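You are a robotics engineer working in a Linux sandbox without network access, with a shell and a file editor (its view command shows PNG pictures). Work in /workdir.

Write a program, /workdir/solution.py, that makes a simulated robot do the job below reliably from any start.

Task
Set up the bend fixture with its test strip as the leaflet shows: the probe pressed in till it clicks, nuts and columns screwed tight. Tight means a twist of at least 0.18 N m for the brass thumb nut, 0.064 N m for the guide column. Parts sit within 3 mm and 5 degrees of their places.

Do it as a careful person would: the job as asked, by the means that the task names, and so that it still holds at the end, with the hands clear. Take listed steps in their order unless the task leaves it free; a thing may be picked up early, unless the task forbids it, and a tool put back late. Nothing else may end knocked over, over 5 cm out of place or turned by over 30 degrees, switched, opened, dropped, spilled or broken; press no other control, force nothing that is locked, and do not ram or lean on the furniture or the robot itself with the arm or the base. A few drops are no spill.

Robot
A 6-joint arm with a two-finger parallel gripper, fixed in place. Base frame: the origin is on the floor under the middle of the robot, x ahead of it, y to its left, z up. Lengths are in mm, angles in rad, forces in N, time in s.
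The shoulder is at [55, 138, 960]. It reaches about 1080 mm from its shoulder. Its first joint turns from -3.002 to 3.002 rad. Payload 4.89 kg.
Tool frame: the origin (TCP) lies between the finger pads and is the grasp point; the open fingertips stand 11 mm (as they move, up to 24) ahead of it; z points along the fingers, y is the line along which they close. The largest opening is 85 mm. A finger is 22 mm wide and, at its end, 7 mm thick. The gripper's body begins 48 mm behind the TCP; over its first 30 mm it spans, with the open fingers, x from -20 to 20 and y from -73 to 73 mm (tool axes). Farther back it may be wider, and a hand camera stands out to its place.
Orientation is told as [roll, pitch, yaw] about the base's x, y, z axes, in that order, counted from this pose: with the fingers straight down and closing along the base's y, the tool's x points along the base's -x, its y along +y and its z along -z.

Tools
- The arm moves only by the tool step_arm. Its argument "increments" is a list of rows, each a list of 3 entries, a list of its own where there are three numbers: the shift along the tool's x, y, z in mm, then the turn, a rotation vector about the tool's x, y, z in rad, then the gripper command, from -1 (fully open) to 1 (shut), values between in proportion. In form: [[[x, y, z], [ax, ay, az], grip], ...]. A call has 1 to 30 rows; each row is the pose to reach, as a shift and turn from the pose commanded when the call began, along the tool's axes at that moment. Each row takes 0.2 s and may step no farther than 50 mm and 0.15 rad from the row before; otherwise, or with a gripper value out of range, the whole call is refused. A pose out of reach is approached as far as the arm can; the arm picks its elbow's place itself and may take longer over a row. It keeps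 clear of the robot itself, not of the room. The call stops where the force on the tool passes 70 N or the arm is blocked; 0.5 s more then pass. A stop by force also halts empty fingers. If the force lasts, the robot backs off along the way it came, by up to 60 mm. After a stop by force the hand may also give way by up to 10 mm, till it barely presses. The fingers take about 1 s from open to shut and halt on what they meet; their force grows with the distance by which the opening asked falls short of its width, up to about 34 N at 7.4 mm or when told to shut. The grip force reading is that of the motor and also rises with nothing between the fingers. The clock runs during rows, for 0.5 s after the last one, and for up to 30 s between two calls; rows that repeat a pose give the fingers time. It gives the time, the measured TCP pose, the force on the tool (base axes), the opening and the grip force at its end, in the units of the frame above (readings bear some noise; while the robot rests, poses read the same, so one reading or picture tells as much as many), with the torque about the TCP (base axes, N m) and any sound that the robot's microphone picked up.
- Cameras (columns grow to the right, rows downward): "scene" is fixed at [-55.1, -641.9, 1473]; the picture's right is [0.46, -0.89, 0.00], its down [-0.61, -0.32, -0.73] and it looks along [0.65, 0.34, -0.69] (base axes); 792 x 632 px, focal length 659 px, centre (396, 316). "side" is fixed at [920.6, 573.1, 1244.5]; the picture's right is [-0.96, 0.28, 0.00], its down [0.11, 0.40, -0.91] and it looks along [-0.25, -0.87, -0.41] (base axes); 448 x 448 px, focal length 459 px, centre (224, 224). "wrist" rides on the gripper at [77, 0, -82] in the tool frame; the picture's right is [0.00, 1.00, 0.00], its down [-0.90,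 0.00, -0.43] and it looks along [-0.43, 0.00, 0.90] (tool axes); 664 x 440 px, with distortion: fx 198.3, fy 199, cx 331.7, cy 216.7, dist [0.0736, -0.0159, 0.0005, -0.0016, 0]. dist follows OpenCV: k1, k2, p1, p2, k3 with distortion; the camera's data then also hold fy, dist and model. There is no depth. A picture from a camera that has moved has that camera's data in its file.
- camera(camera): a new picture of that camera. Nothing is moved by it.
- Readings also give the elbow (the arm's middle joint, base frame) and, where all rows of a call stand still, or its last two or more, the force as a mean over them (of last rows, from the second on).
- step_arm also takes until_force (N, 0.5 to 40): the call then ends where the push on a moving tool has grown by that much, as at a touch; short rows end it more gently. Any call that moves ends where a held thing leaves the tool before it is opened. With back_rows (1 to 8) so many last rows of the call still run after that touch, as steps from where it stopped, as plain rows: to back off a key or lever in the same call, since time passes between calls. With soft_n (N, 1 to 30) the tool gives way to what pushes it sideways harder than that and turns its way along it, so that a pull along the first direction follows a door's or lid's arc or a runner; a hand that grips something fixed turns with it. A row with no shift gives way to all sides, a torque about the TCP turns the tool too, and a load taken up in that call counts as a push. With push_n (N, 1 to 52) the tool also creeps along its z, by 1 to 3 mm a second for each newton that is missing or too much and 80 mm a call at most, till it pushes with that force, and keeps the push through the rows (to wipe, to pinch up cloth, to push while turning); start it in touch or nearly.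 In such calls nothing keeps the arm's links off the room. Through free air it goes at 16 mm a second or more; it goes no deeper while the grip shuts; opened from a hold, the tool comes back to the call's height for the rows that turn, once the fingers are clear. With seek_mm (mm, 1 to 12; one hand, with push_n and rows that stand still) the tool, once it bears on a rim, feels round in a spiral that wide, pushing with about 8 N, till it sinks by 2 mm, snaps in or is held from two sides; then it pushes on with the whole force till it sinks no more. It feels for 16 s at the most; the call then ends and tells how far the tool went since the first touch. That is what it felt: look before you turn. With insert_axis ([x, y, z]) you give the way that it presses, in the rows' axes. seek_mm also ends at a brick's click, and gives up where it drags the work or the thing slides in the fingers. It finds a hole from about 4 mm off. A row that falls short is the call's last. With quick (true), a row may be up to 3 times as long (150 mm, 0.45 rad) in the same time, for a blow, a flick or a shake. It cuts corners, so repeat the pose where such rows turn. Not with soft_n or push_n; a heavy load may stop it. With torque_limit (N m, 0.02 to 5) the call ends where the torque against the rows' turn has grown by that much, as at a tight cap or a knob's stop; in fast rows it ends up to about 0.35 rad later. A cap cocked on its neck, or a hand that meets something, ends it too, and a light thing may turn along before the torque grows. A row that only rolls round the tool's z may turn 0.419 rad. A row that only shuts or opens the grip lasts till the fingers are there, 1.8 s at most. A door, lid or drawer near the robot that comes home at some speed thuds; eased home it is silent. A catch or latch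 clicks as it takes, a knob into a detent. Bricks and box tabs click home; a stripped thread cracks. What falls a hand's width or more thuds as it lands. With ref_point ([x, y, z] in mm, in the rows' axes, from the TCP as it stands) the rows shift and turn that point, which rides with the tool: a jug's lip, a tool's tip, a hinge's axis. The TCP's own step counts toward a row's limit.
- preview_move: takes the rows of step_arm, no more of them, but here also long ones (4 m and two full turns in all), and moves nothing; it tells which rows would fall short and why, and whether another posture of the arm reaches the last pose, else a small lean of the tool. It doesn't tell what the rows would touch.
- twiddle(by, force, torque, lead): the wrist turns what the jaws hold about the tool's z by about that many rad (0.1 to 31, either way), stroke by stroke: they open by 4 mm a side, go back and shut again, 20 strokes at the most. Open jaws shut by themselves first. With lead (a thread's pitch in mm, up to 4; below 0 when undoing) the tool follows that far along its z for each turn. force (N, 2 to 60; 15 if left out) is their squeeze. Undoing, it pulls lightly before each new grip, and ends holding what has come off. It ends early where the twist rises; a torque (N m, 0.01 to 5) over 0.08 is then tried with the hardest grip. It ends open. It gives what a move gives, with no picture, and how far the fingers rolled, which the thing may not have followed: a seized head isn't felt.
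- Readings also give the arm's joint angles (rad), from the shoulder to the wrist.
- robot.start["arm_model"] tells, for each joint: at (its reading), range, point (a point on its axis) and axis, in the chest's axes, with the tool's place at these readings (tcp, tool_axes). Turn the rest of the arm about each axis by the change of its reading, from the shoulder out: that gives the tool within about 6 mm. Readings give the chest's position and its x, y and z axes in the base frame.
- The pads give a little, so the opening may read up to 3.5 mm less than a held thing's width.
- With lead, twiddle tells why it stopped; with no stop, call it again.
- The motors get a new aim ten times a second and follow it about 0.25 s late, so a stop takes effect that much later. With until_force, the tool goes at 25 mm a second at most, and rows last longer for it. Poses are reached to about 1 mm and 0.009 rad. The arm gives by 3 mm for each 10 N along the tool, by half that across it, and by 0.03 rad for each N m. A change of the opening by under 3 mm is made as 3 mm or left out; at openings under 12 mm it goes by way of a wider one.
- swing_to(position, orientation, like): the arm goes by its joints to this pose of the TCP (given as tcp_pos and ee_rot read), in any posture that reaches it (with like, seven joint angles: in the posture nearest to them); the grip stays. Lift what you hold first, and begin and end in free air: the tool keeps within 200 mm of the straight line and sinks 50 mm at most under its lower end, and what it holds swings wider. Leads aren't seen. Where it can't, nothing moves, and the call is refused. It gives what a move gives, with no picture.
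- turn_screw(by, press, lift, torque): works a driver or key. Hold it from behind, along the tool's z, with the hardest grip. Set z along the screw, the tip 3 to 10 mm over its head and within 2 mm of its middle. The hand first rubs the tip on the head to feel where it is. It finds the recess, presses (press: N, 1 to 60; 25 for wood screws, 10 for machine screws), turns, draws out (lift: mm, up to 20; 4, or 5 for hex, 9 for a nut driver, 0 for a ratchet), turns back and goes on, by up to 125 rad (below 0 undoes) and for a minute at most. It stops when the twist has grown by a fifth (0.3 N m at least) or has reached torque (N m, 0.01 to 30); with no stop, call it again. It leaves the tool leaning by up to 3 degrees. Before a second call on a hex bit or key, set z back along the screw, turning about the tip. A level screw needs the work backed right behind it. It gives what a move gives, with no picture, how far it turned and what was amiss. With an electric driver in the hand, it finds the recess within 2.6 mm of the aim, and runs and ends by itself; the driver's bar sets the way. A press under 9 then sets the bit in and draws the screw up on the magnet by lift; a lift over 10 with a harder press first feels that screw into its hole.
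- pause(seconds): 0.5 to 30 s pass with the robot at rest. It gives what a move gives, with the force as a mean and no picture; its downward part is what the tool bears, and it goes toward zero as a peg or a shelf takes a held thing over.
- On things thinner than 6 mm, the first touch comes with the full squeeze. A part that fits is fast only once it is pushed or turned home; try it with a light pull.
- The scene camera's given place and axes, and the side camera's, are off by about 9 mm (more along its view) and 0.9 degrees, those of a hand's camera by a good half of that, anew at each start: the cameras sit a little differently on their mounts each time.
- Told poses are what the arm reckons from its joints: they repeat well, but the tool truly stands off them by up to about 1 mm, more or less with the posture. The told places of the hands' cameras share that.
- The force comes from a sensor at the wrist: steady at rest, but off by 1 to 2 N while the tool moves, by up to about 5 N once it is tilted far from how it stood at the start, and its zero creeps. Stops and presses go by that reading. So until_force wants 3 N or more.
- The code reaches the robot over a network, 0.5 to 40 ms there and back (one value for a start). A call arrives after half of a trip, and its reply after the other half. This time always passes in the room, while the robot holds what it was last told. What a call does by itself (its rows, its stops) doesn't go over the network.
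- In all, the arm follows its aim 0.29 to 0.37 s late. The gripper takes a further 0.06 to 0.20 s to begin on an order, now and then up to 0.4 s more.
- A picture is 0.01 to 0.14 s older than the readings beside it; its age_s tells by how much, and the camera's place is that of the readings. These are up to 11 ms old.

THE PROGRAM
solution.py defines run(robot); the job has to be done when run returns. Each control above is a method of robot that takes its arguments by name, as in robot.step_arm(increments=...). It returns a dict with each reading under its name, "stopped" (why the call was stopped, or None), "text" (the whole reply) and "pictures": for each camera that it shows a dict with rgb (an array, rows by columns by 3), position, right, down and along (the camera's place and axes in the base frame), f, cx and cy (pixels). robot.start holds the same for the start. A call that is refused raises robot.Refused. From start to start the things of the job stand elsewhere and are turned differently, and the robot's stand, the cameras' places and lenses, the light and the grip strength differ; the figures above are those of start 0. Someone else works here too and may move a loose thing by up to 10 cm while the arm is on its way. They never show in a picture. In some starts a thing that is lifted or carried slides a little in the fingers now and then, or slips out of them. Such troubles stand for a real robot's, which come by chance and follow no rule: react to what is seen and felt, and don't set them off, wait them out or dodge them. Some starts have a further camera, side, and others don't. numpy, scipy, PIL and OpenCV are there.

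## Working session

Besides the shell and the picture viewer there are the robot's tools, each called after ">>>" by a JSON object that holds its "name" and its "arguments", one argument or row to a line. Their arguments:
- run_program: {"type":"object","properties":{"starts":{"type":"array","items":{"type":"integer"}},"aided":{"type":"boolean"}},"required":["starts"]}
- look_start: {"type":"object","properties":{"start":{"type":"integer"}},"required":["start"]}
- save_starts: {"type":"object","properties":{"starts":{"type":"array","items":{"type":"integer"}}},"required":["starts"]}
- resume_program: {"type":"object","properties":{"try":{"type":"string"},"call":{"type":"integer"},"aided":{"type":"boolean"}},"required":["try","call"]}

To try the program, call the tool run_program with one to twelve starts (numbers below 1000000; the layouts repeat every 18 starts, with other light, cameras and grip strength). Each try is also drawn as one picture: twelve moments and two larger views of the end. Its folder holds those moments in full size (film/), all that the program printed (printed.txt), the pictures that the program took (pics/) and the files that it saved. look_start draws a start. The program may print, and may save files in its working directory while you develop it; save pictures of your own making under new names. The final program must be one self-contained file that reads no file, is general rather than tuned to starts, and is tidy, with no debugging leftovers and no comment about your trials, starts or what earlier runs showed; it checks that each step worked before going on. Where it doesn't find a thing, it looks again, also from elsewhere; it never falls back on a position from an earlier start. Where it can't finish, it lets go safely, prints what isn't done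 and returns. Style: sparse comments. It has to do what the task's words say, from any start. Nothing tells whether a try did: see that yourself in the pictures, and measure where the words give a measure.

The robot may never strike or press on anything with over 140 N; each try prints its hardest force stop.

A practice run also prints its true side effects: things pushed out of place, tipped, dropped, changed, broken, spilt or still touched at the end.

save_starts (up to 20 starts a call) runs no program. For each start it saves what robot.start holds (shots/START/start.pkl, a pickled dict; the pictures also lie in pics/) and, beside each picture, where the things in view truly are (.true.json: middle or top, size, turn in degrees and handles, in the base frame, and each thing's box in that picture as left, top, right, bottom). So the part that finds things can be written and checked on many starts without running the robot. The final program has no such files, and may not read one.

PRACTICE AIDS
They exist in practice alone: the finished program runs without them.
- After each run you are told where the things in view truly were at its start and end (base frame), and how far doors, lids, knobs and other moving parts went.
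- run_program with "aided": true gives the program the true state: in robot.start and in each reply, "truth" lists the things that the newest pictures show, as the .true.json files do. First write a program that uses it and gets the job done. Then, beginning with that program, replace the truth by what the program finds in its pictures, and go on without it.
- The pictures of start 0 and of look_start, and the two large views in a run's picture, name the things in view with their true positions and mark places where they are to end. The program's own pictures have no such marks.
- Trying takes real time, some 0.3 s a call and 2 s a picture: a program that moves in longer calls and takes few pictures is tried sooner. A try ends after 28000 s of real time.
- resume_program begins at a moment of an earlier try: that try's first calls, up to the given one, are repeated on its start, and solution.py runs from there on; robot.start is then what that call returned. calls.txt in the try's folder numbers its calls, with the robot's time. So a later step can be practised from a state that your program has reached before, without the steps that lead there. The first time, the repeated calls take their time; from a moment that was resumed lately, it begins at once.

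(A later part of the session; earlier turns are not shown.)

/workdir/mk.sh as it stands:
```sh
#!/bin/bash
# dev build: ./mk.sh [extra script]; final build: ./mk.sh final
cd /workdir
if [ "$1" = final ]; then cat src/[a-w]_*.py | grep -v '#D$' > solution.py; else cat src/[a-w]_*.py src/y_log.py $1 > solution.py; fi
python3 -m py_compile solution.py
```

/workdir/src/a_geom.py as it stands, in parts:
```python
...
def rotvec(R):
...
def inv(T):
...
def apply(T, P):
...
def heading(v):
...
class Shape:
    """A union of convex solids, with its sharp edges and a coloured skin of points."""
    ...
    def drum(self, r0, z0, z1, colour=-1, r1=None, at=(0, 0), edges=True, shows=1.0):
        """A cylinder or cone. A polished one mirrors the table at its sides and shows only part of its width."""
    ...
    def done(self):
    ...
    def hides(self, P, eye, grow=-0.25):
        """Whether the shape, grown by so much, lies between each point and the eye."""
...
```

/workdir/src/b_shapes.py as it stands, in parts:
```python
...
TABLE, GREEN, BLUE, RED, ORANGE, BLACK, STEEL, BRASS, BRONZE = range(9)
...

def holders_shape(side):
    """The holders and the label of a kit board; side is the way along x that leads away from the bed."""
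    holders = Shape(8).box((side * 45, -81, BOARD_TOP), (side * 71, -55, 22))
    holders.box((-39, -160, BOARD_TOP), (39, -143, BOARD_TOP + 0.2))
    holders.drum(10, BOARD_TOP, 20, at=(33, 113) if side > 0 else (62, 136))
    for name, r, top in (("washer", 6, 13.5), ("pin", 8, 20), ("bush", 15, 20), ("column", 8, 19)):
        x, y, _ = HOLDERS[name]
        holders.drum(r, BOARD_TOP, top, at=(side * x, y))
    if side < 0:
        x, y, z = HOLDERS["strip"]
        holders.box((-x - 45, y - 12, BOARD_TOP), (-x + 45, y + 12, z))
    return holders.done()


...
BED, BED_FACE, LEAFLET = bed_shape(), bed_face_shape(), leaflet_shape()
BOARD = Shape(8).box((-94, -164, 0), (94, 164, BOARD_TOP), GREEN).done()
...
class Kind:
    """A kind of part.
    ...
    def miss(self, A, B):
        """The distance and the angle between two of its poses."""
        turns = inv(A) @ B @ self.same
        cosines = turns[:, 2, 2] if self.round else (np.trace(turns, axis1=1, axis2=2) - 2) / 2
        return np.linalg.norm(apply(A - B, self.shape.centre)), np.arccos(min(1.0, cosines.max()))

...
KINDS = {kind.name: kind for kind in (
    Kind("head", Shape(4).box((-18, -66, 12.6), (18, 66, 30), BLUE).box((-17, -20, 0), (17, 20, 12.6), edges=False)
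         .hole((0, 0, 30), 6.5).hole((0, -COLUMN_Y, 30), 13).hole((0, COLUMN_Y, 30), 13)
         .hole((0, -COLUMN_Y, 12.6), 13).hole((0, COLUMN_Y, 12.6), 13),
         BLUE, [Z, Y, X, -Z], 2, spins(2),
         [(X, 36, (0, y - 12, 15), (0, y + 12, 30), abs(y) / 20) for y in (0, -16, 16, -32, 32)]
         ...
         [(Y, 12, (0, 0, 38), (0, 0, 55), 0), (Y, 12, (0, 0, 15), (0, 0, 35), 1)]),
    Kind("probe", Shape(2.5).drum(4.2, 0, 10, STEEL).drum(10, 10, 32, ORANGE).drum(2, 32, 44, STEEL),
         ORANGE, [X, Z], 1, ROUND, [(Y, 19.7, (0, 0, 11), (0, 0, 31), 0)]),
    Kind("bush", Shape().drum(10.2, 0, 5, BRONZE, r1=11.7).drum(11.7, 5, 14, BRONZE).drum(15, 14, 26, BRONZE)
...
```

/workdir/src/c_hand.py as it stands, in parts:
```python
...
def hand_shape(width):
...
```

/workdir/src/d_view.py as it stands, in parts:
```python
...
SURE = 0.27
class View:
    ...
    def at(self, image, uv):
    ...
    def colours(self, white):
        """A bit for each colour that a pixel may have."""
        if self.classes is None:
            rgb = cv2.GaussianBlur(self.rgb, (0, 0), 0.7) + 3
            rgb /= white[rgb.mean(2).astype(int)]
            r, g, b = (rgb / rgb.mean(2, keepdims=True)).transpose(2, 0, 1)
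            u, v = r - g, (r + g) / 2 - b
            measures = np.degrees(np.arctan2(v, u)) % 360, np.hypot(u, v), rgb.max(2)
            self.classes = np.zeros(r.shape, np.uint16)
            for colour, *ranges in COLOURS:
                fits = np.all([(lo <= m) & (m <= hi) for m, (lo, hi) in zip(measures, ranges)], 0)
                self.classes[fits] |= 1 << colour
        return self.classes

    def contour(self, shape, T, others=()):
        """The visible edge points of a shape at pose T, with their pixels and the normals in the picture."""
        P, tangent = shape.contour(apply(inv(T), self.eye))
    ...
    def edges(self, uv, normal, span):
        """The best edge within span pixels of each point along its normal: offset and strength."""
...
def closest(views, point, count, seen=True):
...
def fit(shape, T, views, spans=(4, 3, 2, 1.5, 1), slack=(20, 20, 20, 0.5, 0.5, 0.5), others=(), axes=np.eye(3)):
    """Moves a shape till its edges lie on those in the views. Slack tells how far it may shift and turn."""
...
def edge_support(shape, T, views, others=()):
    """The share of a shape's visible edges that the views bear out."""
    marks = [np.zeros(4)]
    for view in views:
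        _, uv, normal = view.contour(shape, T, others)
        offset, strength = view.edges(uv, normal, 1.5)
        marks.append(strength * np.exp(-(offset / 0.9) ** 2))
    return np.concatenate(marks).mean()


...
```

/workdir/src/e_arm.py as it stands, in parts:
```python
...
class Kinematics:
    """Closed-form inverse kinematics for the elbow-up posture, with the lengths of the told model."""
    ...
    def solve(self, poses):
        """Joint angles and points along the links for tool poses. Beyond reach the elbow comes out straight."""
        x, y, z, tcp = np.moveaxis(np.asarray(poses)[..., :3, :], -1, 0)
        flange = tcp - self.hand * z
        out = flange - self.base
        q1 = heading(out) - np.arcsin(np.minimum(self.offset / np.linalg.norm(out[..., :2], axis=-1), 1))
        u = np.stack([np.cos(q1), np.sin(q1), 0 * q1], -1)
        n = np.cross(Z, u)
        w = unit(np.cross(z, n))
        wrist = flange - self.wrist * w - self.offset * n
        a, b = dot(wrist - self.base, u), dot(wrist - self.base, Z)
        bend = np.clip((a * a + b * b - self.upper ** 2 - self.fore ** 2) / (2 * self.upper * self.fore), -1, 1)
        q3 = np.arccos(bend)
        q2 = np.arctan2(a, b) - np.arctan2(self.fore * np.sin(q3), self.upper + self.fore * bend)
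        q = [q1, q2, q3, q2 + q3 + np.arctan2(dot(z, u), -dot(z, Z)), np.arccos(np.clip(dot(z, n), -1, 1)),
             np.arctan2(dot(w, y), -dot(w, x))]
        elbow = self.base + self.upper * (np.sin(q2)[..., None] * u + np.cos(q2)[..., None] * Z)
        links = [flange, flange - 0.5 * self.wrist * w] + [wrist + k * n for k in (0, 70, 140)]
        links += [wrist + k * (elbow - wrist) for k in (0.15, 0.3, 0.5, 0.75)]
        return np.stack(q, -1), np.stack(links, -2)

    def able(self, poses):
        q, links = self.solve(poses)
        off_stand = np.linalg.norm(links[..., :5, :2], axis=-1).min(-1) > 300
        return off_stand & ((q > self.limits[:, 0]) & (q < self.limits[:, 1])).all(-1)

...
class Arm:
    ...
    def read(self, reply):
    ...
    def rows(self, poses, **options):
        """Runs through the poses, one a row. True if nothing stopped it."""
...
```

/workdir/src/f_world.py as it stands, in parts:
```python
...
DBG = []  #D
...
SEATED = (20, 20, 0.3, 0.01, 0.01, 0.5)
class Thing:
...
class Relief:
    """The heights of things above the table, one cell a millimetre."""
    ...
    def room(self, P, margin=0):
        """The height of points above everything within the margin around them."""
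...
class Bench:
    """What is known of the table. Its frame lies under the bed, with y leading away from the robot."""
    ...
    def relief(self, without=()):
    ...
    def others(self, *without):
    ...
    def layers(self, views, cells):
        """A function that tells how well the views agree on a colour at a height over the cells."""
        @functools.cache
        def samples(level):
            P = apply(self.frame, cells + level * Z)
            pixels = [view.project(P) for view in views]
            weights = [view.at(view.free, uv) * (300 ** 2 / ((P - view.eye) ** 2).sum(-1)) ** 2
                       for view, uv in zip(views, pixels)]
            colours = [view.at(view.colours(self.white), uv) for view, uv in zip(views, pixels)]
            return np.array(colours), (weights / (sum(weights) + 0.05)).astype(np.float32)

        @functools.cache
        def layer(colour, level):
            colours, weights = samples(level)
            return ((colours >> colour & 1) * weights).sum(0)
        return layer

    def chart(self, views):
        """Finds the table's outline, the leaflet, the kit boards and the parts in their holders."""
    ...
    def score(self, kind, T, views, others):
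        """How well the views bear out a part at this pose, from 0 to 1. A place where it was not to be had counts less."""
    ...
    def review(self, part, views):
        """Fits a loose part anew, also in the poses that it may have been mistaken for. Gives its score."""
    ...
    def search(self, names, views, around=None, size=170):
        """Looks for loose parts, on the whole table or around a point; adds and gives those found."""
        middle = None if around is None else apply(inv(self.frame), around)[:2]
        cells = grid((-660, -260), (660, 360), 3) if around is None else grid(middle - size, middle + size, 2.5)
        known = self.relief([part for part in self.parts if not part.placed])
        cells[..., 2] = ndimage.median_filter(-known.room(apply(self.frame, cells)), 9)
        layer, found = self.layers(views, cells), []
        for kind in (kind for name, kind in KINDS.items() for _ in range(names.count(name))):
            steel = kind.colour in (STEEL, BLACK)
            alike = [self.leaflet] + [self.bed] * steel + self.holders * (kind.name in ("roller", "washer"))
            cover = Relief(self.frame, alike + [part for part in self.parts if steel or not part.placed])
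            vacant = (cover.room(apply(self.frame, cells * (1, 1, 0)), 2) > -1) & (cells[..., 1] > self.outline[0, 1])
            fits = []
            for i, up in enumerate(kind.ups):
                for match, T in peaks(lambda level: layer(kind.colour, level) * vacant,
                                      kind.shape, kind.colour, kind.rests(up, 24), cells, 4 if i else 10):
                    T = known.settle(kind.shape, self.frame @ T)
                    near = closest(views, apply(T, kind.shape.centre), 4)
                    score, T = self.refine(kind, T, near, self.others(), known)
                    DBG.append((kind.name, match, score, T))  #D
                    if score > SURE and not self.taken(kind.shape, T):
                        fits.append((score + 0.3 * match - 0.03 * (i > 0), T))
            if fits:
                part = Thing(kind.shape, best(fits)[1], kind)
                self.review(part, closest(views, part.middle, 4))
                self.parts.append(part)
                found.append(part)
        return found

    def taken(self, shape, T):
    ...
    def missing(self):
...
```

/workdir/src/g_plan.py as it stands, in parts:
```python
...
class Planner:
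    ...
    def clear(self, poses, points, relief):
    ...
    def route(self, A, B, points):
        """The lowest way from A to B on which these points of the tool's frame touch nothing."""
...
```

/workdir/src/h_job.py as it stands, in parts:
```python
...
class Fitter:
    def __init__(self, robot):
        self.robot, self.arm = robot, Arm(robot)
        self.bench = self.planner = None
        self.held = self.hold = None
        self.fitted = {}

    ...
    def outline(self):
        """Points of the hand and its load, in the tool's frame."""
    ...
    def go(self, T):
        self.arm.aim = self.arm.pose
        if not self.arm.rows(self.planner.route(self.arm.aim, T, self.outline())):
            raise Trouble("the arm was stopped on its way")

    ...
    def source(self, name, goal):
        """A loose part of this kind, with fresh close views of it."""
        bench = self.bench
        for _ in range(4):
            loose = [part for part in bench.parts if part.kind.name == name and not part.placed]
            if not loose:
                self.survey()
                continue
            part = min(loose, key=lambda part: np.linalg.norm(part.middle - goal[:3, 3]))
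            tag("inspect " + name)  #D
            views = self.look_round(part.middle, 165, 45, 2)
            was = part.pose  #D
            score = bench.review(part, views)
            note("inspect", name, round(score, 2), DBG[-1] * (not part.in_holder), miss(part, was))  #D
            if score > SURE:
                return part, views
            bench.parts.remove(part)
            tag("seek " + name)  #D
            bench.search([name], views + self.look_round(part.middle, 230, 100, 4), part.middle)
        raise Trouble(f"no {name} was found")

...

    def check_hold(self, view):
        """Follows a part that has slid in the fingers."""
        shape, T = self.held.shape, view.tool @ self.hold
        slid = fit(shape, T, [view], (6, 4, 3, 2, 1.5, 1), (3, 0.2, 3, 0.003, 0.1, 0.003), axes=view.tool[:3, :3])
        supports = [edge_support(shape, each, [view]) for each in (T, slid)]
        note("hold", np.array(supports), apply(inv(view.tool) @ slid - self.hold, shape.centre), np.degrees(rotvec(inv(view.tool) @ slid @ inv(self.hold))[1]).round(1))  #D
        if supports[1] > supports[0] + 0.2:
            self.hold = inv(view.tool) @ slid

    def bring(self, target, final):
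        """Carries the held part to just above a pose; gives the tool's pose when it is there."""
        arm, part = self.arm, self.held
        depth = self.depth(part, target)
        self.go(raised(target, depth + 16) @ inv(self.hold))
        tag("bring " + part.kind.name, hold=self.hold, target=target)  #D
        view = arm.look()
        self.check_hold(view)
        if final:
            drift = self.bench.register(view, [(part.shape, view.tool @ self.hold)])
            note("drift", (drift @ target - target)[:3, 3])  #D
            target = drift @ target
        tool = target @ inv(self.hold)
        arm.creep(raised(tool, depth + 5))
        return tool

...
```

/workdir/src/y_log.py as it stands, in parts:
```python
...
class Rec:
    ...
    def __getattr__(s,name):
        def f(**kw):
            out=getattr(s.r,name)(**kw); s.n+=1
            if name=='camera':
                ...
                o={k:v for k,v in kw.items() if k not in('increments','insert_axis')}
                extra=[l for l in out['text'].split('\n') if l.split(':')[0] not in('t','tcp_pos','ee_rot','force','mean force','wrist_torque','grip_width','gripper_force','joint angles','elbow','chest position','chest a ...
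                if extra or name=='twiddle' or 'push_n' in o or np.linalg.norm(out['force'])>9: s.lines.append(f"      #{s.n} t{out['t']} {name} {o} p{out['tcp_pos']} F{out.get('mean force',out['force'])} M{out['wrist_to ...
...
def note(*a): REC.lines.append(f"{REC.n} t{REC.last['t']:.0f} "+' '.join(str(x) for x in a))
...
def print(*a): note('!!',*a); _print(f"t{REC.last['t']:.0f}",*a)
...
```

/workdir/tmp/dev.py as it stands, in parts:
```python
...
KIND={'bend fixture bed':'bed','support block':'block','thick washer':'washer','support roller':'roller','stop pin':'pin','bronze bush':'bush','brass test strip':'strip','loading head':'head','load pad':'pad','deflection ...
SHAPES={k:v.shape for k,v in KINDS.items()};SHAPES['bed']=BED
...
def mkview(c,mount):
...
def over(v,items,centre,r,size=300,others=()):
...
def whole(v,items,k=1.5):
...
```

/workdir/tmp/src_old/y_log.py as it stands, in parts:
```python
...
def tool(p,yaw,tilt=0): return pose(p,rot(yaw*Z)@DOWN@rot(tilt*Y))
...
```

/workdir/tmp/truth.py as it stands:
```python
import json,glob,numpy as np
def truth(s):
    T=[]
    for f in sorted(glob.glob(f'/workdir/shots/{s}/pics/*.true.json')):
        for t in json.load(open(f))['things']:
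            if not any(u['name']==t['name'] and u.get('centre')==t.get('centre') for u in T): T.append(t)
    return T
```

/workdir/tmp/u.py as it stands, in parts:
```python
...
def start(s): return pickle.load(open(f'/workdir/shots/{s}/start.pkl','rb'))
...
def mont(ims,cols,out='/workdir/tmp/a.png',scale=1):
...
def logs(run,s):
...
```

```bash
cd /workdir; sed -i "s/'chest axes') and/'chest axes','stops so far') and/" src/y_log.py; grep -h "push_n" runs/013_start{9,12}/notes.txt | cut -c50-420; grep -l leant runs/013*/notes.txt; for s in 0 1 4 5 7 8 11 12 13 14 17; do echo -n "$s: "; grep -E " hold " runs/013_start$s/notes.txt | cut -d' ' -f4- | tr '\n' ';' | tr -s ' '; echo; done
cat >> tmp/dev.py <<'E'
def L(run,s):
    l=logs(run,s)
    for c in l:
        if 'png' in c: c['rgb']=cv2.imdecode(c['png'],1)
    return l
def vw(c): return mkview(c,c['mount'])
def bench_at(c):
    b=c['bench'];B=Bench(b['frame']);B.leaflet.pose=b['leaflet'];B.white=b['white'];B.outline=b['outline']
    for side,T in zip((-1,1),b['boards']): B.boards.append(Thing(BOARD,T)); B.holders.append(Thing(holders_shape(side),T))
    B.ground=Relief(B.frame,[B.bed,B.leaflet]+B.boards+B.holders)
    for n,T,h,p in b['parts']: B.parts.append(Thing(KINDS[n].shape,T,KINDS[n],h)); B.parts[-1].placed=p
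    return B
E
ls runs/013_start9/film; cd tmp; python3 - <<'E'
from dev import *
for s in (0,1,4,5,7,8,9,11,12,13,14,17):
    l=L(13,s);c=[c for c in l if c['tag']=='bring probe' and c['target'][2,2]>.9][0];B=bench_at(c);T=c['target']@inv(c['hold']);r=B.relief()
    H=hand_shape(20);room=r.room(apply(T,H.body),3);K=Kinematics(start(s));q,li=K.solve(T)
    print(s,'x_z',T[2,0].round(2),'zdir',(inv(B.frame)@T)[:3,2],'room',room.min().round(1),H.body[room.argmin()],'links',r.room(li,50).round(),q)
E
```

```text
': 3} p[643.0, -218.7, 785.5] F[4.07, 0.84, 13.05] M[-0.25, -0.11, 0.2] w19.6 the tool went since the first touch: [2.0, -0.6, -6.9] | the wrist leant on something, up to 18 N | stops so far: 1 | stopped in row 3: the arm was blocked
': 3} p[644.7, -219.5, 784.2] F[2.71, 0.74, 11.45] M[-0.23, -0.1, 0.24] w19.6 the tool went since the first touch: [1.5, -0.6, -1.4] | the wrist leant on something, up to 22 N | stops so far: 2 | stopped in row 3: the arm was blocked
': 3} p[604.5, -259.2, 784.8] F[1.06, 0.88, 8.5] M[0.01, 0.01, 0.03] w19.5 the tool went since the first touch: [2.4, -3.4, -6.0] | the wrist leant on something, up to 23 N | stops so far: 1 | stopped in row 3: the arm was blocked
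': 3} p[604.9, -260.5, 780.8] F[0.46, -0.31, 11.39] M[0.04, -0.01, -0.07] w19.5 the tool went since the first touch: [0.2, -1.0, -4.0] | the wrist leant on something, up to 26 N | stops so far: 2 | stopped in row 3: the arm was blocked (hand on something outside)
runs/013_start12/notes.txt
runs/013_start9/notes.txt
0: [0.51 0.6 ] [-0.74 -0.03 1.19] 0.8;[0.54 0.63] [-0.8 0.03 1.51] 0.1;[0.65 0.7 ] [-0.14 0.05 -0.77] -0.1;
1: [0.52 0.68] [-1.39 0.05 1.62] 1.7;[0.26 0.51] [-3.19 -0.03 2.02] -1.8;[0.68 0.75] [-0.34 0.12 -0.33] 0.0;
4: [0.19 0.55] [1.11 0.02 0.12] -0.6;[0.71 0.78] [-0.29 0.01 0.83] -0.1;
5: [0.58 0.68] [-1.01 0. 0.66] -1.2;[0.64 0.64] [-0.93 0.07 0.66] -0.9;
7: [0.27 0.42] [-1.17 -0.06 1.8 ] 1.9;[0.36 0.42] [-0.27 -0.01 0.2 ] 1.0;[0.54 0.57] [-0.95 0.11 1.36] 0.4;
8: [0.47 0.59] [-1.52 -0.08 2.35] -1.7;[0.58 0.63] [-0.56 -0.04 -0.3 ] -0.0;
11: [0.51 0.55] [-0.67 0.04 0.82] -0.8;[0.65 0.69] [-1.13 -0.01 0.91] -1.1;[0.7 0.7] [ 0.51 0.03 -0.53] -0.3;
12: [0.35 0.51] [-1.16 0.03 1.57] 2.1;[0.2 0.42] [-1.38 0.01 -0.11] -2.0;[0.16 0.56] [1.23 0.03 0.06] -1.4;[0.59 0.66] [0.35 0.12 0.23] 0.6;
13: [0.46 0.65] [-2.17 0.02 2.38] -3.9;[0.63 0.72] [-1.13 0.01 1.24] 0.0;[0.75 0.78] [-0.06 -0.04 0.06] -0.2;
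14: [0.37 0.5 ] [-1.23 0.1 1.68] 0.7;[0.46 0.64] [-0.77 0.05 1.52] 0.0;[0.51 0.58] [-0.13 0.12 -0.21] 0.3;
17: [0.4 0.6] [ 0.32 -0.07 0.66] 2.4;[0.58 0.64] [-0.84 0.13 0.76] -0.3;
00_0s.png
01_12s.png
02_34s.png
03_46s.png
04_58s.png
05_101s.png
06_120s.png
07_135s.png
08_154s.png
09_171s.png
10_259s.png
11_312s.png
0 x_z 0.79 zdir [-0.4  -0.68 -0.61] room 13.6 [-19.5  -28.   -17.36] links [116. 211. 240. 242. 247. 280. 240. 315. 358.] [-0.83  1.14  0.76  1.05  1.19  0.3 ]
1 x_z 0.8 zdir [-0.4  -0.69 -0.6 ] room 14.7 [-19.5  -23.75 -17.36] links [112. 206. 261. 261. 267. 280. 239. 264. 355.] [-0.83  1.15  0.75  1.03  1.2   0.31]
4 x_z -0.61 zdir [-0.16  0.59 -0.79] room 27.1 [ 19.5   28.   -17.36] links [207. 188. 169. 175. 175. 226. 277. 345. 430.] [-0.56  0.81  1.81  3.28  1.56 -0.02]
5 x_z -0.79 zdir [-0.39  0.69 -0.61] room 14.0 [100.  22. -80.] links [192. 154. 117. 117. 117. 172. 228. 302. 395.] [-0.75  0.89  1.93  3.67  1.19 -0.31]
7 x_z 0.79 zdir [ 0.2  -0.76 -0.61] room 18.5 [-19.5  -28.   -17.36] links [ 79. 172. 224. 246. 271. 293. 290. 299. 353.] [-0.56  1.08  0.88  1.05  1.6  -0.03]
8 x_z -0.79 zdir [-0.    0.79 -0.61] room 12.9 [100. -22. -80.] links [191. 152. 112. 112. 112. 170. 227. 304. 400.] [-0.64  0.86  2.07  3.84  1.69  0.09]
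9 x_z 0.79 zdir [ 0.21 -0.76 -0.61] room 21.3 [-19.5  -28.   -17.36] links [ 61. 154. 205. 228. 249. 295. 291. 299. 361.] [-0.56  1.09  0.86  1.03  1.6  -0.03]
11 x_z -0.79 zdir [-0.2   0.77 -0.61] room 13.1 [100.  22. -80.] links [161. 122. 112. 112. 112. 170. 227. 304. 399.] [-0.64  0.86  2.06  3.83  1.49 -0.07]
12 x_z 0.79 zdir [ 0.   -0.79 -0.61] room 18.6 [-19.5   28.   -17.36] links [ 60. 155. 235. 241. 249. 276. 297. 329. 370.] [-0.7   1.01  1.02  1.12  1.5   0.06]
13 x_z 0.79 zdir [-0.69 -0.4  -0.61] room 18.5 [-19.5   28.   -17.36] links [154. 182. 130. 181. 211. 158. 279. 332. 384.] [-0.8   1.05  1.    1.46  0.82  0.79]
14 x_z -0.8 zdir [-0.21  0.77 -0.6 ] room 11.7 [100. -22. -80.] links [189. 150.  92. 110. 110. 150. 209. 305. 402.] [-0.63  0.85  2.19  3.96  1.48 -0.06]
17 x_z -0.79 zdir [ 0.    0.79 -0.61] room 13.9 [100.  22. -80.] links [192. 153. 113. 113. 113. 172. 231. 309. 407.] [-0.73  0.84  2.38  4.13  1.63  0.04]
```

View /workdir/runs/013_start9/film/08_154s.png

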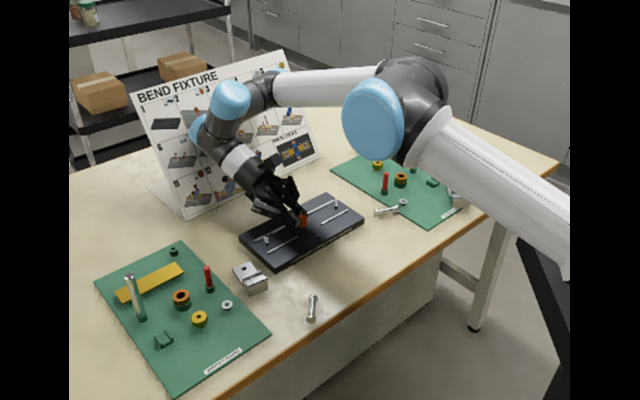

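```bash
cd /workdir; python3 - <<'E'
p='/workdir/src/e_arm.py'; s=open(p).read()
s=s.replace('''        links = [flange, flange - 0.5 * self.wrist * w] + [wrist + k * n for k in (0, 70, 140)]
        links += [wrist + k * (elbow - wrist) for k in (0.15, 0.3, 0.5, 0.75)]
''','''        links = [flange - 45 * z] + [flange - k * w for k in (0, 70, 140)] + [wrist + k * n for k in (-25, 55)]
        links += [wrist + k * (elbow - wrist) for k in (0.15, 0.3, 0.5, 0.75)]
''').replace("links[..., :5, :2]","links[..., :6, :2]")
open(p,'w').write(s)
p='/workdir/src/b_shapes.py'; s=open(p).read()
s=s.replace("np.arccos(min(1.0, cosines.max()))","np.arccos(cosines.max().clip(-1, 1))")
open(p,'w').write(s)
E
cd tmp; cat > t9.py <<'E'
from dev import *
ims=[]
for s in (0,1,4,5,7,8,9,11,12,13,14,17):
    l=L(13,s);c=[c for c in l if c['tag']=='inspect probe'][0];B=bench_at(c);V=[vw(c) for c in l if c['tag']=='survey'];o=f'{s} {B.outline.ravel()} z{B.frame[2,3]:.1f}'
    for p in B.parts:
        n=p.kind.name;tr=[np.array(t['centre'])-p.middle for t in truth(s) if KIND.get(t['name'])==n]
        e=min([np.linalg.norm(d) for d in tr]+[999]);sc=B.score(p.kind,p.pose,closest(V,p.middle,4),B.others(p))
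        if sc<.4 or (e>3 and n not in('column','nut')): o+=f' {n}:{sc:.2f}'+(f'/{e:.0f}mm' if e>3 and n!='column' else '')
    print(o)
    T=[c for c in l if c['tag']=='pick probe'][0]['part'];S=SHAPES['probe']
    ims+=[over(vw(c),[],apply(T,S.centre),32,220),over(vw(c),[(S,T)],apply(T,S.centre),32,220)]
mont(ims,6)
E
python3 t9.py
```

```text
0 [-699. -217.  720.  497.] z741.1
1 [-702. -217.  720.  497.] z740.8
4 [-723. -217.  720.  497.] z739.8
5 [-720. -217.  720.  497.] z740.1
7 [-648. -217.  720.  497.] z740.3 probe:0.39
8 [-699. -217.  720.  497.] z740.1 block:0.33/494mm
9 [-663. -217.  723.  497.] z740.3
11 [-723. -217.  720.  497.] z741.1 roller:0.37/7mm
12 [-723. -217.  720.  497.] z740.4
13 [-723. -217.  720.  497.] z740.4
14 [-693. -217.  720.  497.] z740.5 roller:0.33
17 [-675. -220.  720.  497.] z740.7 washer:0.45/3mm pin:0.54/4mm bush:0.37 strip:0.44/3mm pin:0.42/3mm bush:0.39 column:0.39 probe:0.41/4mm nut:0.39 nut:0.37/636mm block:0.37 roller:0.40/3mm
```

View /workdir/tmp/a.png

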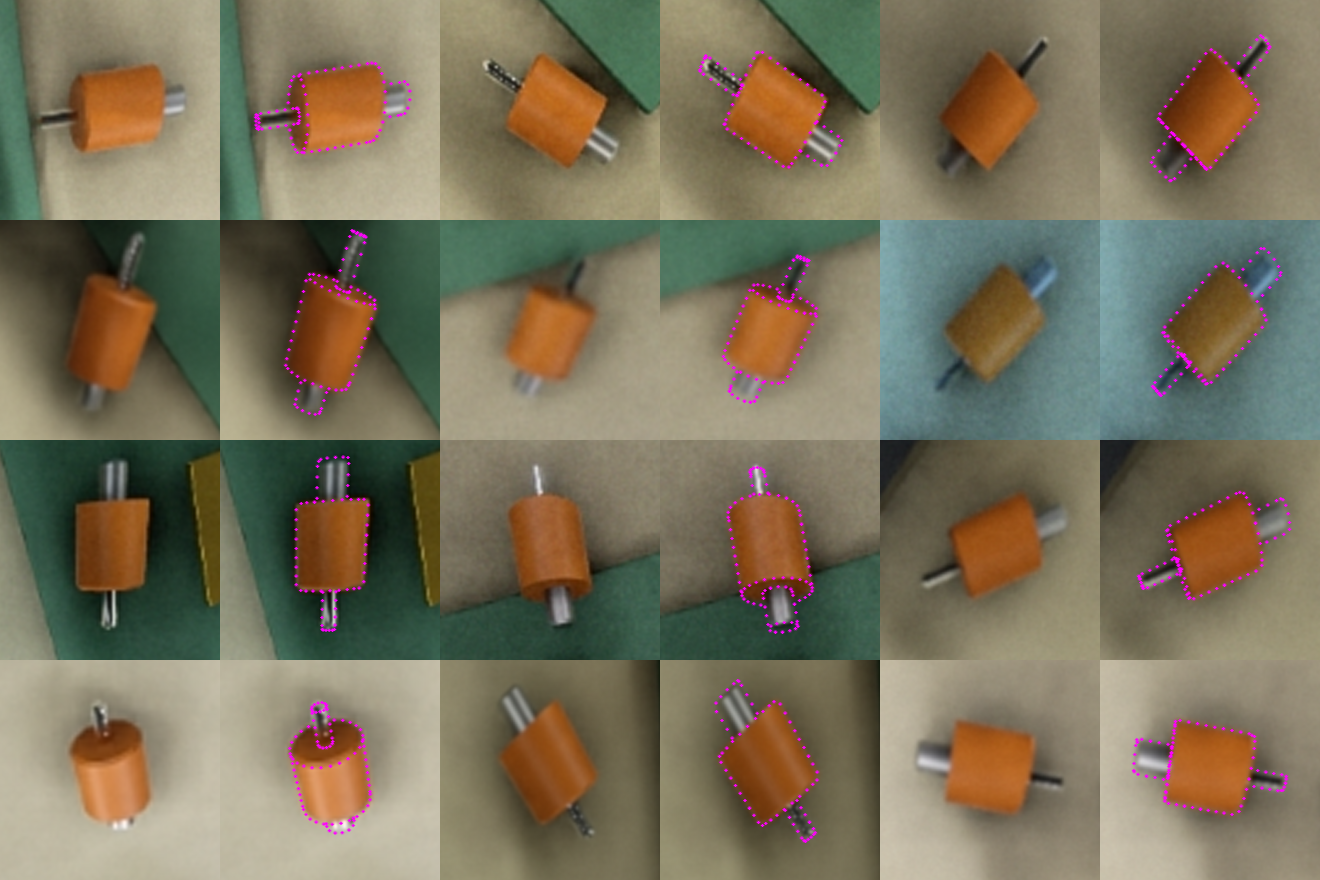

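```bash
cd /workdir/tmp; grep -h mount ../runs/013_start{0,1,4,5,7,8,11,12,13,14,17}/notes.txt | cut -c1-110; cat > t9.py <<'E'
from dev import *
D=[]
for s in (0,1,4,5,7,8,9,11,12,13,14,17):
    l=L(13,s);C=[c for c in l if c['tag']=='inspect probe'];P=[c for c in l if c['tag']=='pick probe']
    for i,p in enumerate(P): D.append((p['part'],[vw(c) for c in C[2*i:2*i+2]+[p]]))
def mk(p): return Shape(2.5).drum(p[0],p[1],10,STEEL).drum(p[2],10,p[3],ORANGE).drum(p[4],p[3],p[5],STEEL).done()
def ev(p):
    S=mk(p);return np.mean([edge_support(S,fit(S,T,V,(1.5,1),SEATED),V) for T,V in D])
p=np.array([3.8,1,9.9,32,1.7,44]);b=ev(p)
for st in (.5,.25,.25):
  for i in range(6):
    for d in (st,-st):
        q=p.copy();q[i]+=d;v=ev(q)
        if v>b: p,b=q,v;break
print(p,b,ev([4.2,0,10,32,2,44]))
E
OMP_NUM_THREADS=1 python3 t9.py & cat > t10.py <<'E'
from dev import *
l=L(13,17);c=[c for c in l if c['tag']=='inspect probe'][0];B=bench_at(c)
V=[mkview(k,c['mount']) for k in l if k['tag']=='cal'];print([round(edge_support(BED_FACE,B.frame,[v]),2) for v in V])
V=[vw(c) for c in l if c['tag']=='survey'];it=[(t.shape,t.pose) for t in [B.bed]+B.boards+B.parts]
ims=[whole(V[1],it,1),whole(V[3],it,1)]
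l=L(13,8);c=[c for c in l if c['tag']=='inspect probe'][0];B=bench_at(c);V=[vw(c) for c in l if c['tag']=='survey'];it=[(t.shape,t.pose) for t in B.parts]
print([p.middle for p in B.parts if p.kind.name=='block'])
ims+=[whole(V[0],it,1),whole(V[5],it,1)]
mont(ims,2)
E
python3 t10.py; wait
```

```text
16 t26 mount [0.45 1.64 5.92] [0.07 0.12 0.25] [ 661.22 -315.28  741.11] 0.8409454823259989
16 t26 mount [-0.06  3.02 -4.59] [-0.53 -0.02  0.42] [ 659.41 -314.22  740.78] 0.8370930064184248
16 t26 mount [ 3.98 -2.21  2.92] [ 0.23 -0.48  0.23] [ 766.21 -278.58  739.83] 0.7956618379802836
16 t26 mount [-0.91 -0.06 -5.59] [-0.33 -0.25  0.44] [ 732.33 -313.68  740.06] 0.8011683369723297
16 t26 mount [ 0.49 -1.    1.54] [ 0.13 -0.19 -0.16] [ 625.82 -209.54  740.32] 0.7803521907486507
16 t25 mount [4.3  2.23 0.87] [-0.32  0.32 -0.11] [ 661.59 -315.01  740.15] 0.7373193251948527
16 t26 mount [-6.24 -2.89  5.3 ] [ 0.18  0.09 -0.14] [ 697.03 -277.63  741.06] 0.8607420602474082
16 t23 mount [-5.33 -3.77  2.78] [ 0.24 -0.35  0.38] [ 590.98 -245.61  740.44] 0.7914780620724989
16 t25 mount [ 0.01 -1.3   7.2 ] [ 0.38 -0.39 -0.03] [ 765.58 -278.41  740.37] 0.8372116538391806
16 t26 mount [-1.2   3.98 11.58] [-0.08 -0.42 -0.03] [ 661.81 -242.34  740.53] 0.7822262658148111
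16 t24 mount [-0.55 -1.27  9.38] [-0.19  0.19  0.85] [ 553.03 -279.08  740.7 ] 0.8068298266391433
[np.float64(0.77), np.float64(0.74), np.float64(0.9), np.float64(0.87), np.float64(0.78), np.float64(0.68), np.float64(0.79), np.float64(0.81)]
[array([ 815.86, -668.57,  750.18]), array([962.39,  18.02, 757.94])]
[ 4.05  0.75  9.9  31.75  1.2  43.  ] 0.6037756127512928 0.5693411839641356
```

View /workdir/tmp/a.png

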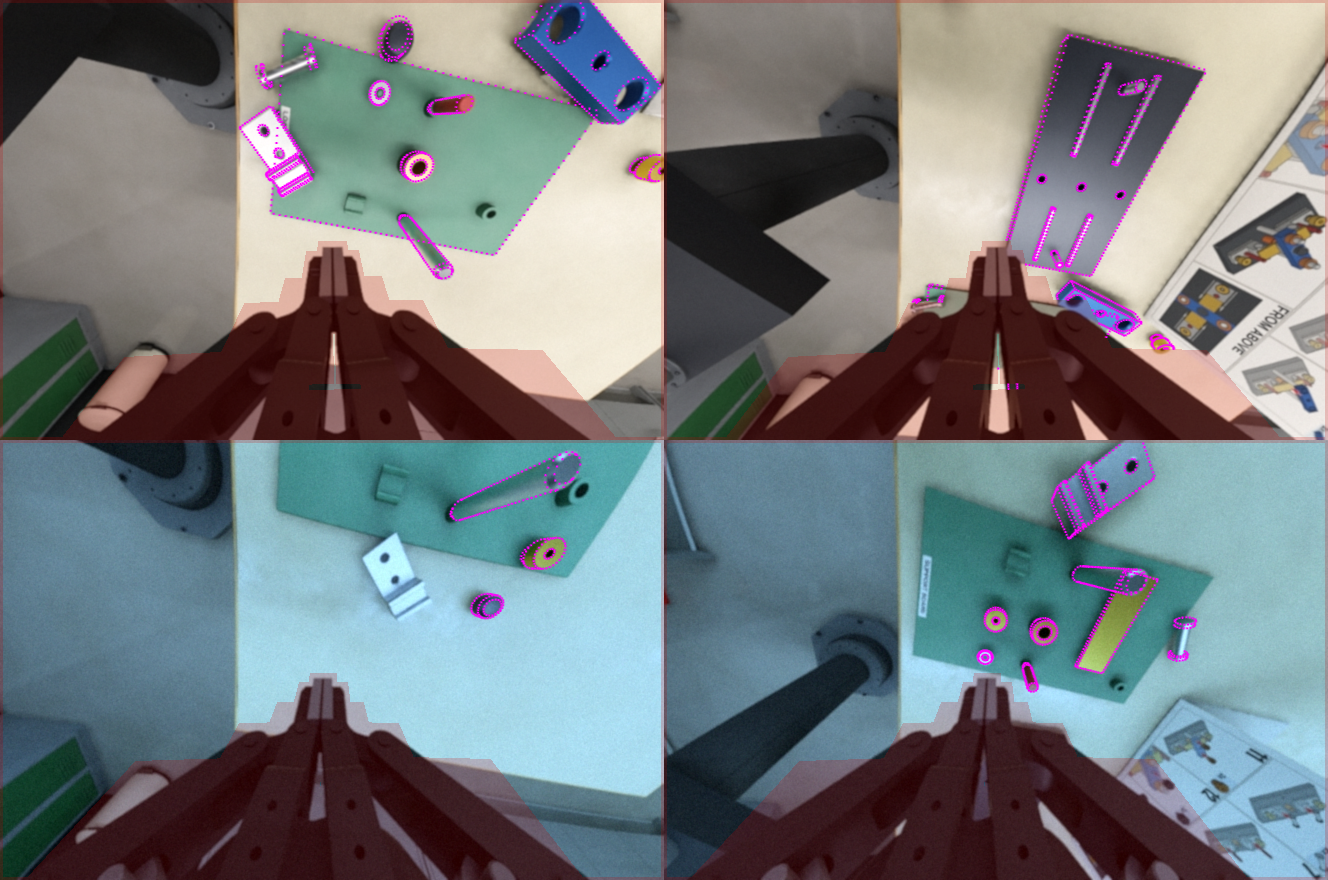

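```bash
cd /workdir/tmp; cat > t10.py <<'E'
from dev import *
for s in (0,5,8,17): l=L(13,s);print(s,[c.get('age_s') for c in l[8:16]])
l=L(13,8);c=[c for c in l if c['tag']=='inspect probe'][0];B=bench_at(c);V=[vw(c) for c in l if c['tag']=='survey']
B.parts=[p for p in B.parts if p.kind.name!='block'];B.search(['block'],V)
P=np.array([327,-598,758.])
for d in DBG:
    if len(d)==4 and (np.linalg.norm(d[3][:3,3]-P)<60 or d[2]>.25): print(round(d[1],2),round(d[2],2),apply(d[3],SHAPES['block'].centre),np.degrees(heading(d[3][:3,0])).round(),d[3][2,2].round(2))
ims=[]
for v in closest(V,P,4): ims.append(over(v,[],P,70,300))
for v in closest(V,P,4):
    v.rgb=np.repeat((v.colours(B.white)>>STEEL&1)[...,None]*255.,3,2).astype(np.float32); ims.append(over(v,[],P,70,300))
mont(ims,4)
E
python3 t10.py
```

```text
0 [0.051, 0.041, 0.035, 0.039, 0.032, 0.036, 0.046, 0.05]
5 [0.034, 0.035, 0.036, 0.014, 0.025, 0.046, 0.023, 0.035]
8 [0.031, 0.053, 0.028, 0.037, 0.045, 0.054, 0.052, 0.051]
17 [0.043, 0.024, 0.038, 0.052, 0.033, 0.024, 0.038, 0.042]
0.83 0.39 [962.39  18.02 757.94] -1.0 0.99
0.64 0.48 [ 814.4  -670.03  755.15] 45.0 1.0
0.37 0.28 [ 323.64 -598.52  755.15] 100.0 1.0
```

View /workdir/tmp/a.png

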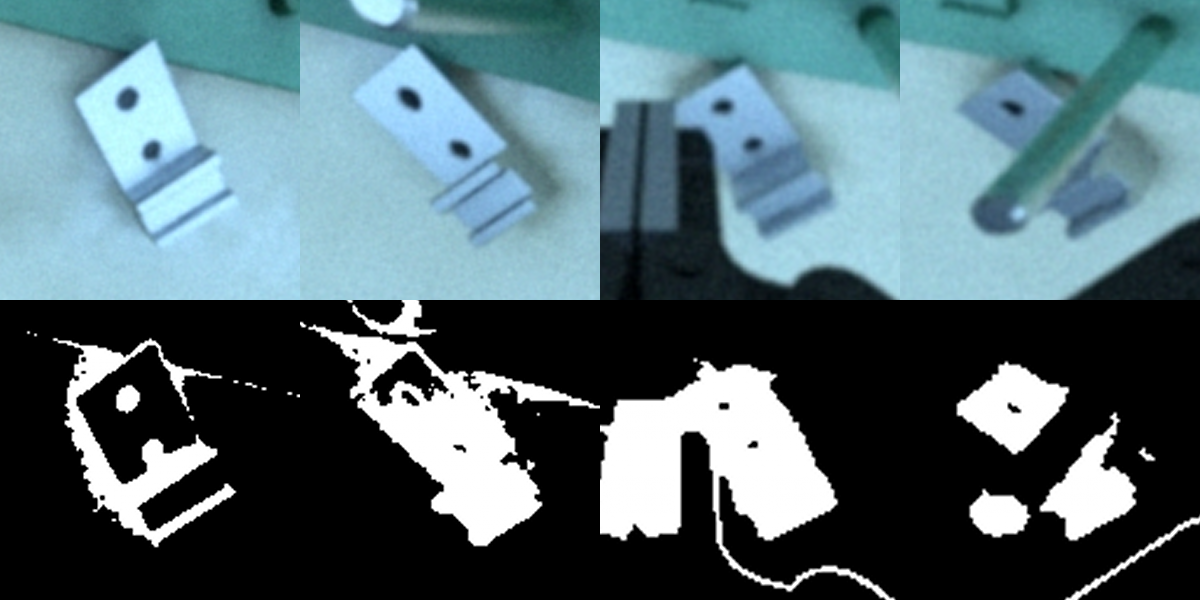

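```bash
cd /workdir; python3 - <<'E'
p='/workdir/src/d_view.py'; s=open(p).read()
s=s.replace('''                self.classes[fits] |= 1 << colour
''','''                self.classes[fits] |= 1 << colour
            light = rgb.mean(2)
            usual = cv2.morphologyEx(cv2.blur(light, (5, 5)), cv2.MORPH_OPEN, np.ones((55, 55)))
            self.classes[(light > 1.12 * usual.clip(0.95)) & (measures[1] < 0.2)] |= 1 << STEEL
''')
s=s.replace('''"""A bit for each colour that a pixel may have."""''','''"""A bit for each colour that a pixel may have. A small glaring patch may be steel."""''')
s=s.replace('''    marks = [np.zeros(4)]
    for view in views:
        _, uv, normal = view.contour(shape, T, others)
        offset, strength = view.edges(uv, normal, 1.5)
        marks.append(strength * np.exp(-(offset / 0.9) ** 2))
    return np.concatenate(marks).mean()
''','''    marks = []
    for view in views:
        _, uv, normal = view.contour(shape, T, others)
        offset, strength = view.edges(uv, normal, 1.5)
        marks.extend(strength * np.exp(-(offset / 0.9) ** 2))
    return np.sum(marks) / max(len(marks), 0.35 * len(shape.edges) * len(views) ** 0.5, 1)
''')
open(p,'w').write(s)
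p='/workdir/src/f_world.py'; s=open(p).read()
s=s.replace('''        @functools.cache
        def samples(level):''','''        local = inv(self.leaflet.pose)
        behind = apply(local @ self.frame, cells).reshape(-1, 3)
        shown = [~LEAFLET.hides(behind, apply(local, view.eye), 2).reshape(cells.shape[:2]) for view in views]

        @functools.cache
        def samples(level):''')
s=s.replace('''            weights = [view.at(view.free, uv) * (300 ** 2 / ((P - view.eye) ** 2).sum(-1)) ** 2
                       for view, uv in zip(views, pixels)]
''','''            weights = np.multiply(shown, [view.at(view.free, uv) * (300 ** 2 / ((P - view.eye) ** 2).sum(-1)) ** 2
                                          for view, uv in zip(views, pixels)])
''')
open(p,'w').write(s)
p='/workdir/src/b_shapes.py'; s=open(p).read()
s=s.replace('''Kind("probe", Shape(2.5).drum(4.2, 0, 10, STEEL).drum(10, 10, 32, ORANGE).drum(2, 32, 44, STEEL),
         ORANGE,''','''Kind("probe", probe_shape(), ORANGE,''')
s=s.replace('''def holders_shape(''','''def probe_shape():
    """Only its thin ends tell which way the probe lies, so they get more points."""
    probe = Shape(2.5).drum(9.9, 10, 31.8, ORANGE)
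    probe.step = 1.0
    return probe.drum(4, 0.5, 10, STEEL).drum(1.4, 31.8, 43.3, STEEL)


def holders_shape(''')
open(p,'w').write(s)
p='/workdir/src/h_job.py'; s=open(p).read()
s=s.replace('''        if not self.arm.rows(self.planner.route(self.arm.aim, T, self.outline())):
''','''        way = self.planner.route(self.arm.aim, T, self.outline())
        if not self.arm.rows([*way, way[-1]]):
''')
a=s.index('    def check_hold');b=s.index('    def bring')
s=s[:a]+'''    def in_hand(self, view, guess):
        """Where the held part shows in the tool's frame, and how much better that fits than the guess."""
        shape, T = self.held.shape, view.tool @ guess
        seen = fit(shape, T, [view], (6, 4, 3, 2, 1.5, 1), (2, 0.3, 2, 0.003, 0.1, 0.003), axes=view.tool[:3, :3])
        return inv(view.tool) @ seen, edge_support(shape, seen, [view]) - edge_support(shape, T, [view])

    def check_hold(self, view):
        """Follows a part that has slid in the fingers."""
        shown, gain = self.in_hand(view, self.shown)
        note("hold", round(edge_support(self.held.shape, view.tool @ shown, [view]), 2), round(gain, 2), apply(shown - self.shown, self.held.shape.centre), np.degrees(rotvec(shown @ inv(self.shown))[1]).round(1))  #D
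        if gain > 0.2:
            self.hold, self.shown = shown @ inv(self.shown) @ self.hold, shown

'''+s[b:]
s=s.replace("self.held = self.hold = None","self.held = self.hold = self.shown = None")
s=s.replace('''        bench.parts.remove(part)
        part.in_holder = False
''','''        self.shown = self.in_hand(view, self.hold)[0]
        bench.parts.remove(part)
        part.in_holder = False
''')
open(p,'w').write(s)
E
cd tmp; cat > t11.py <<'E'
from dev import *
def go(run,s):
    l=L(run,s);c=[c for c in l if c['tag']=='survey'][:15];V=[vw(k) for k in c];B=Bench(c[0]['bench']['frame']);t=time.time()
    B.chart(V);nh=len(B.parts);B.search(B.missing(),V);o=f'{s} {time.time()-t:.0f}s held{nh} miss{B.missing()}'
    for p in B.parts:
        n=p.kind.name;tr=[np.array(t['centre'])-p.middle for t in truth(s%18) if KIND.get(t['name'])==n]
        e=min([np.linalg.norm(d) for d in tr]+[999]);sc=B.score(p.kind,p.pose,closest(V,p.middle,4),B.others(p))
        if sc<.38 or (e>4 and n not in('column','nut')): o+=f' {n}:{sc:.2f}'+(f'/{e:.0f}mm' if e>3 and n not in('column','nut') else '')
    for n in ('pad','block','roller'):
        tr=[np.array(t['centre']) for t in truth(s%18) if KIND.get(t['name'])==n];S=SHAPES[n]
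        D=[(d[2]+.3*float(d[1]),[np.linalg.norm(apply(d[3],S.centre)-c) for c in tr]) for d in DBG if len(d)==4 and d[0]==n]
        o+=f' | {n[0]} '+' '.join('%.2f'%max([d[0] for d in D if d[1][i]<10]+[0]) for i in range(len(tr)))+' F%.2f'%max([d[0] for d in D if min(d[1]+[99])>25]+[0])
    DBG.clear()
    p=[p for p in B.parts if p.kind.name=='probe'][0];sc=B.review(p,[vw(c) for c in l if c['tag']=='inspect probe'][:2]);o+=f' probe {sc:.2f} {DBG[-1]}'
    print(o,flush=True)
for a in sys.argv[2:]: go(int(sys.argv[1]),int(a))
E
cat > par.sh <<'E'
# par.sh script run starts... : splits starts over two processes
export OMP_NUM_THREADS=1 OPENBLAS_NUM_THREADS=1; f=$1; r=$2; shift 2; a=("$@"); n=$(( (${#a[@]}+1)/2 ))
python3 $f $r ${a[@]:0:$n} > o1 2>&1 & python3 $f $r ${a[@]:$n} > o2 2>&1; wait; cat o1 o2
E
bash par.sh t11.py 13 0 1 4 5 7 8 9 11 12 13 14 17
```

```text
0 22s held9 miss[] | p 0.88 F0.36 | b 0.76 0.82 F0.47 | r 0.72 0.78 F0.33 probe 0.63 [0.45]
1 24s held9 miss[] | p 0.86 F0.40 | b 0.80 0.88 F0.42 | r 0.73 0.84 F0.47 probe 0.66 [0.46]
Traceback (most recent call last):
  File "/workdir/tmp/t11.py", line 16, in <module>
    for a in sys.argv[2:]: go(int(sys.argv[1]),int(a))
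                           ~~^^^^^^^^^^^^^^^^^^^^^^^^^
  File "/workdir/tmp/t11.py", line 14, in go
    p=[p for p in B.parts if p.kind.name=='probe'][0];sc=B.review(p,[vw(c) for c in l if c['tag']=='inspect probe'][:2]);o+=f' probe {sc:.2f} {DBG[-1]}'
      ~~~~~~~~~~~~~~~~~~~~~~~~~~~~~~~~~~~~~~~~~~~~^^^
IndexError: list index out of range
9 22s held9 miss[] | p 0.93 F0.39 | b 0.90 0.94 F0.48 | r 0.84 0.78 F0.35 probe 0.65 [0.47]
11 22s held9 miss[] roller:0.38/7mm | p 1.00 F0.39 | b 0.87 0.92 F0.44 | r 0.82 0.62 F0.43 probe 0.55 [0.44]
12 23s held9 miss[] | p 0.83 F0.29 | b 0.75 0.68 F0.34 | r 0.70 0.67 F0.31 probe 0.51 [0.37]
13 22s held9 miss[] | p 0.90 F0.32 | b 0.78 0.87 F0.46 | r 0.81 0.86 F0.46 probe 0.72 [0.47]
14 21s held9 miss[] roller:0.34 | p 0.74 F0.37 | b 0.72 0.72 F0.43 | r 0.60 0.74 F0.44 probe 0.52 [0.4]
17 23s held9 miss[] bush:0.38 probe:0.33 nut:0.37 block:0.37 | p 0.62 F0.35 | b 0.57 0.69 F0.40 | r 0.63 0.65 F0.33 probe 0.59 [0.36]
```

```bash
cd /workdir; python3 - <<'E'
p='/workdir/src/b_shapes.py'; s=open(p).read()
s=s.replace('''    probe = Shape(2.5).drum(9.9, 10, 31.8, ORANGE)
    probe.step = 1.0
    return probe.drum(4, 0.5, 10, STEEL).drum(1.4, 31.8, 43.3, STEEL)
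''','''    probe = Shape(1.2).drum(4, 0.5, 10).drum(1.4, 31.8, 43.3)
    probe.step = 2.5
    return probe.drum(9.9, 10, 31.8, ORANGE)
''')
open(p,'w').write(s)
p='/workdir/src/f_world.py'; s=open(p).read()
s=s.replace('''                    if score > SURE and not self.taken(kind.shape, T):
                        fits.append((score + 0.3 * match - 0.03 * (i > 0), T))
''','''                    merit = score + 0.3 * (match - 0.6) - 0.03 * (i > 0)
                    if merit > SURE and not self.taken(kind.shape, T):
                        fits.append((merit, T))
''')
open(p,'w').write(s)
E
cd tmp; bash par.sh t11.py 13 4 5 7 8 11 17; cd ..; ./mk.sh; cd tmp;  OMP_NUM_THREADS=1 python3 fake.py 12 >/dev/null; grep -E '!!|STEP|Error' notes.txt | cut -c1-200 | tr '\n' ';'
```

```text
4 24s held9 miss[] | p 0.84 F0.41 | b 0.84 0.86 F0.50 | r 0.77 0.65 F0.38 probe 0.64 [0.42]
5 22s held9 miss[] | p 0.82 F0.39 | b 0.75 0.74 F0.44 | r 0.64 0.67 F0.27 probe 0.41 [0.32]
7 22s held9 miss[] | p 0.83 F0.34 | b 0.73 0.74 F0.39 | r 0.70 0.65 F0.41 probe 0.49 [0.37]
8 25s held9 miss[] | p 0.89 F0.38 | b 0.64 0.72 F0.40 | r 0.68 0.67 F0.37 probe 0.46 [0.46]
11 21s held9 miss[] roller:0.38/7mm | p 1.00 F0.39 | b 0.87 0.92 F0.44 | r 0.82 0.62 F0.43 probe 0.57 [0.45]
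17 24s held9 miss[] bush:0.38 nut:0.37 block:0.37 | p 0.62 F0.35 | b 0.57 0.69 F0.40 | r 0.63 0.65 F0.33 probe 0.59 [0.34]
47 t54 == STEP probe 0;71 t84 == STEP block 1;94 t109 == STEP block -1;117 t135 == STEP washer 1;121 t140 !! Trying again: there is no way to grasp the washer.;126 t145 !! Trying again: there is no way to grasp the washer.;131 t149 !! Trying again: there is no way to grasp the washer.;148 t168 !! Trying again: there is no way to grasp the washer.;153 t173 !! Trying again: there is no way to grasp the washer.;158 t177 !! Stopped: there is no way to grasp the washer. Not fitted: washer, washer, nut, nut, roller, roller, pin, pin, strip, column, column, head, bush, bush, pad.;
```

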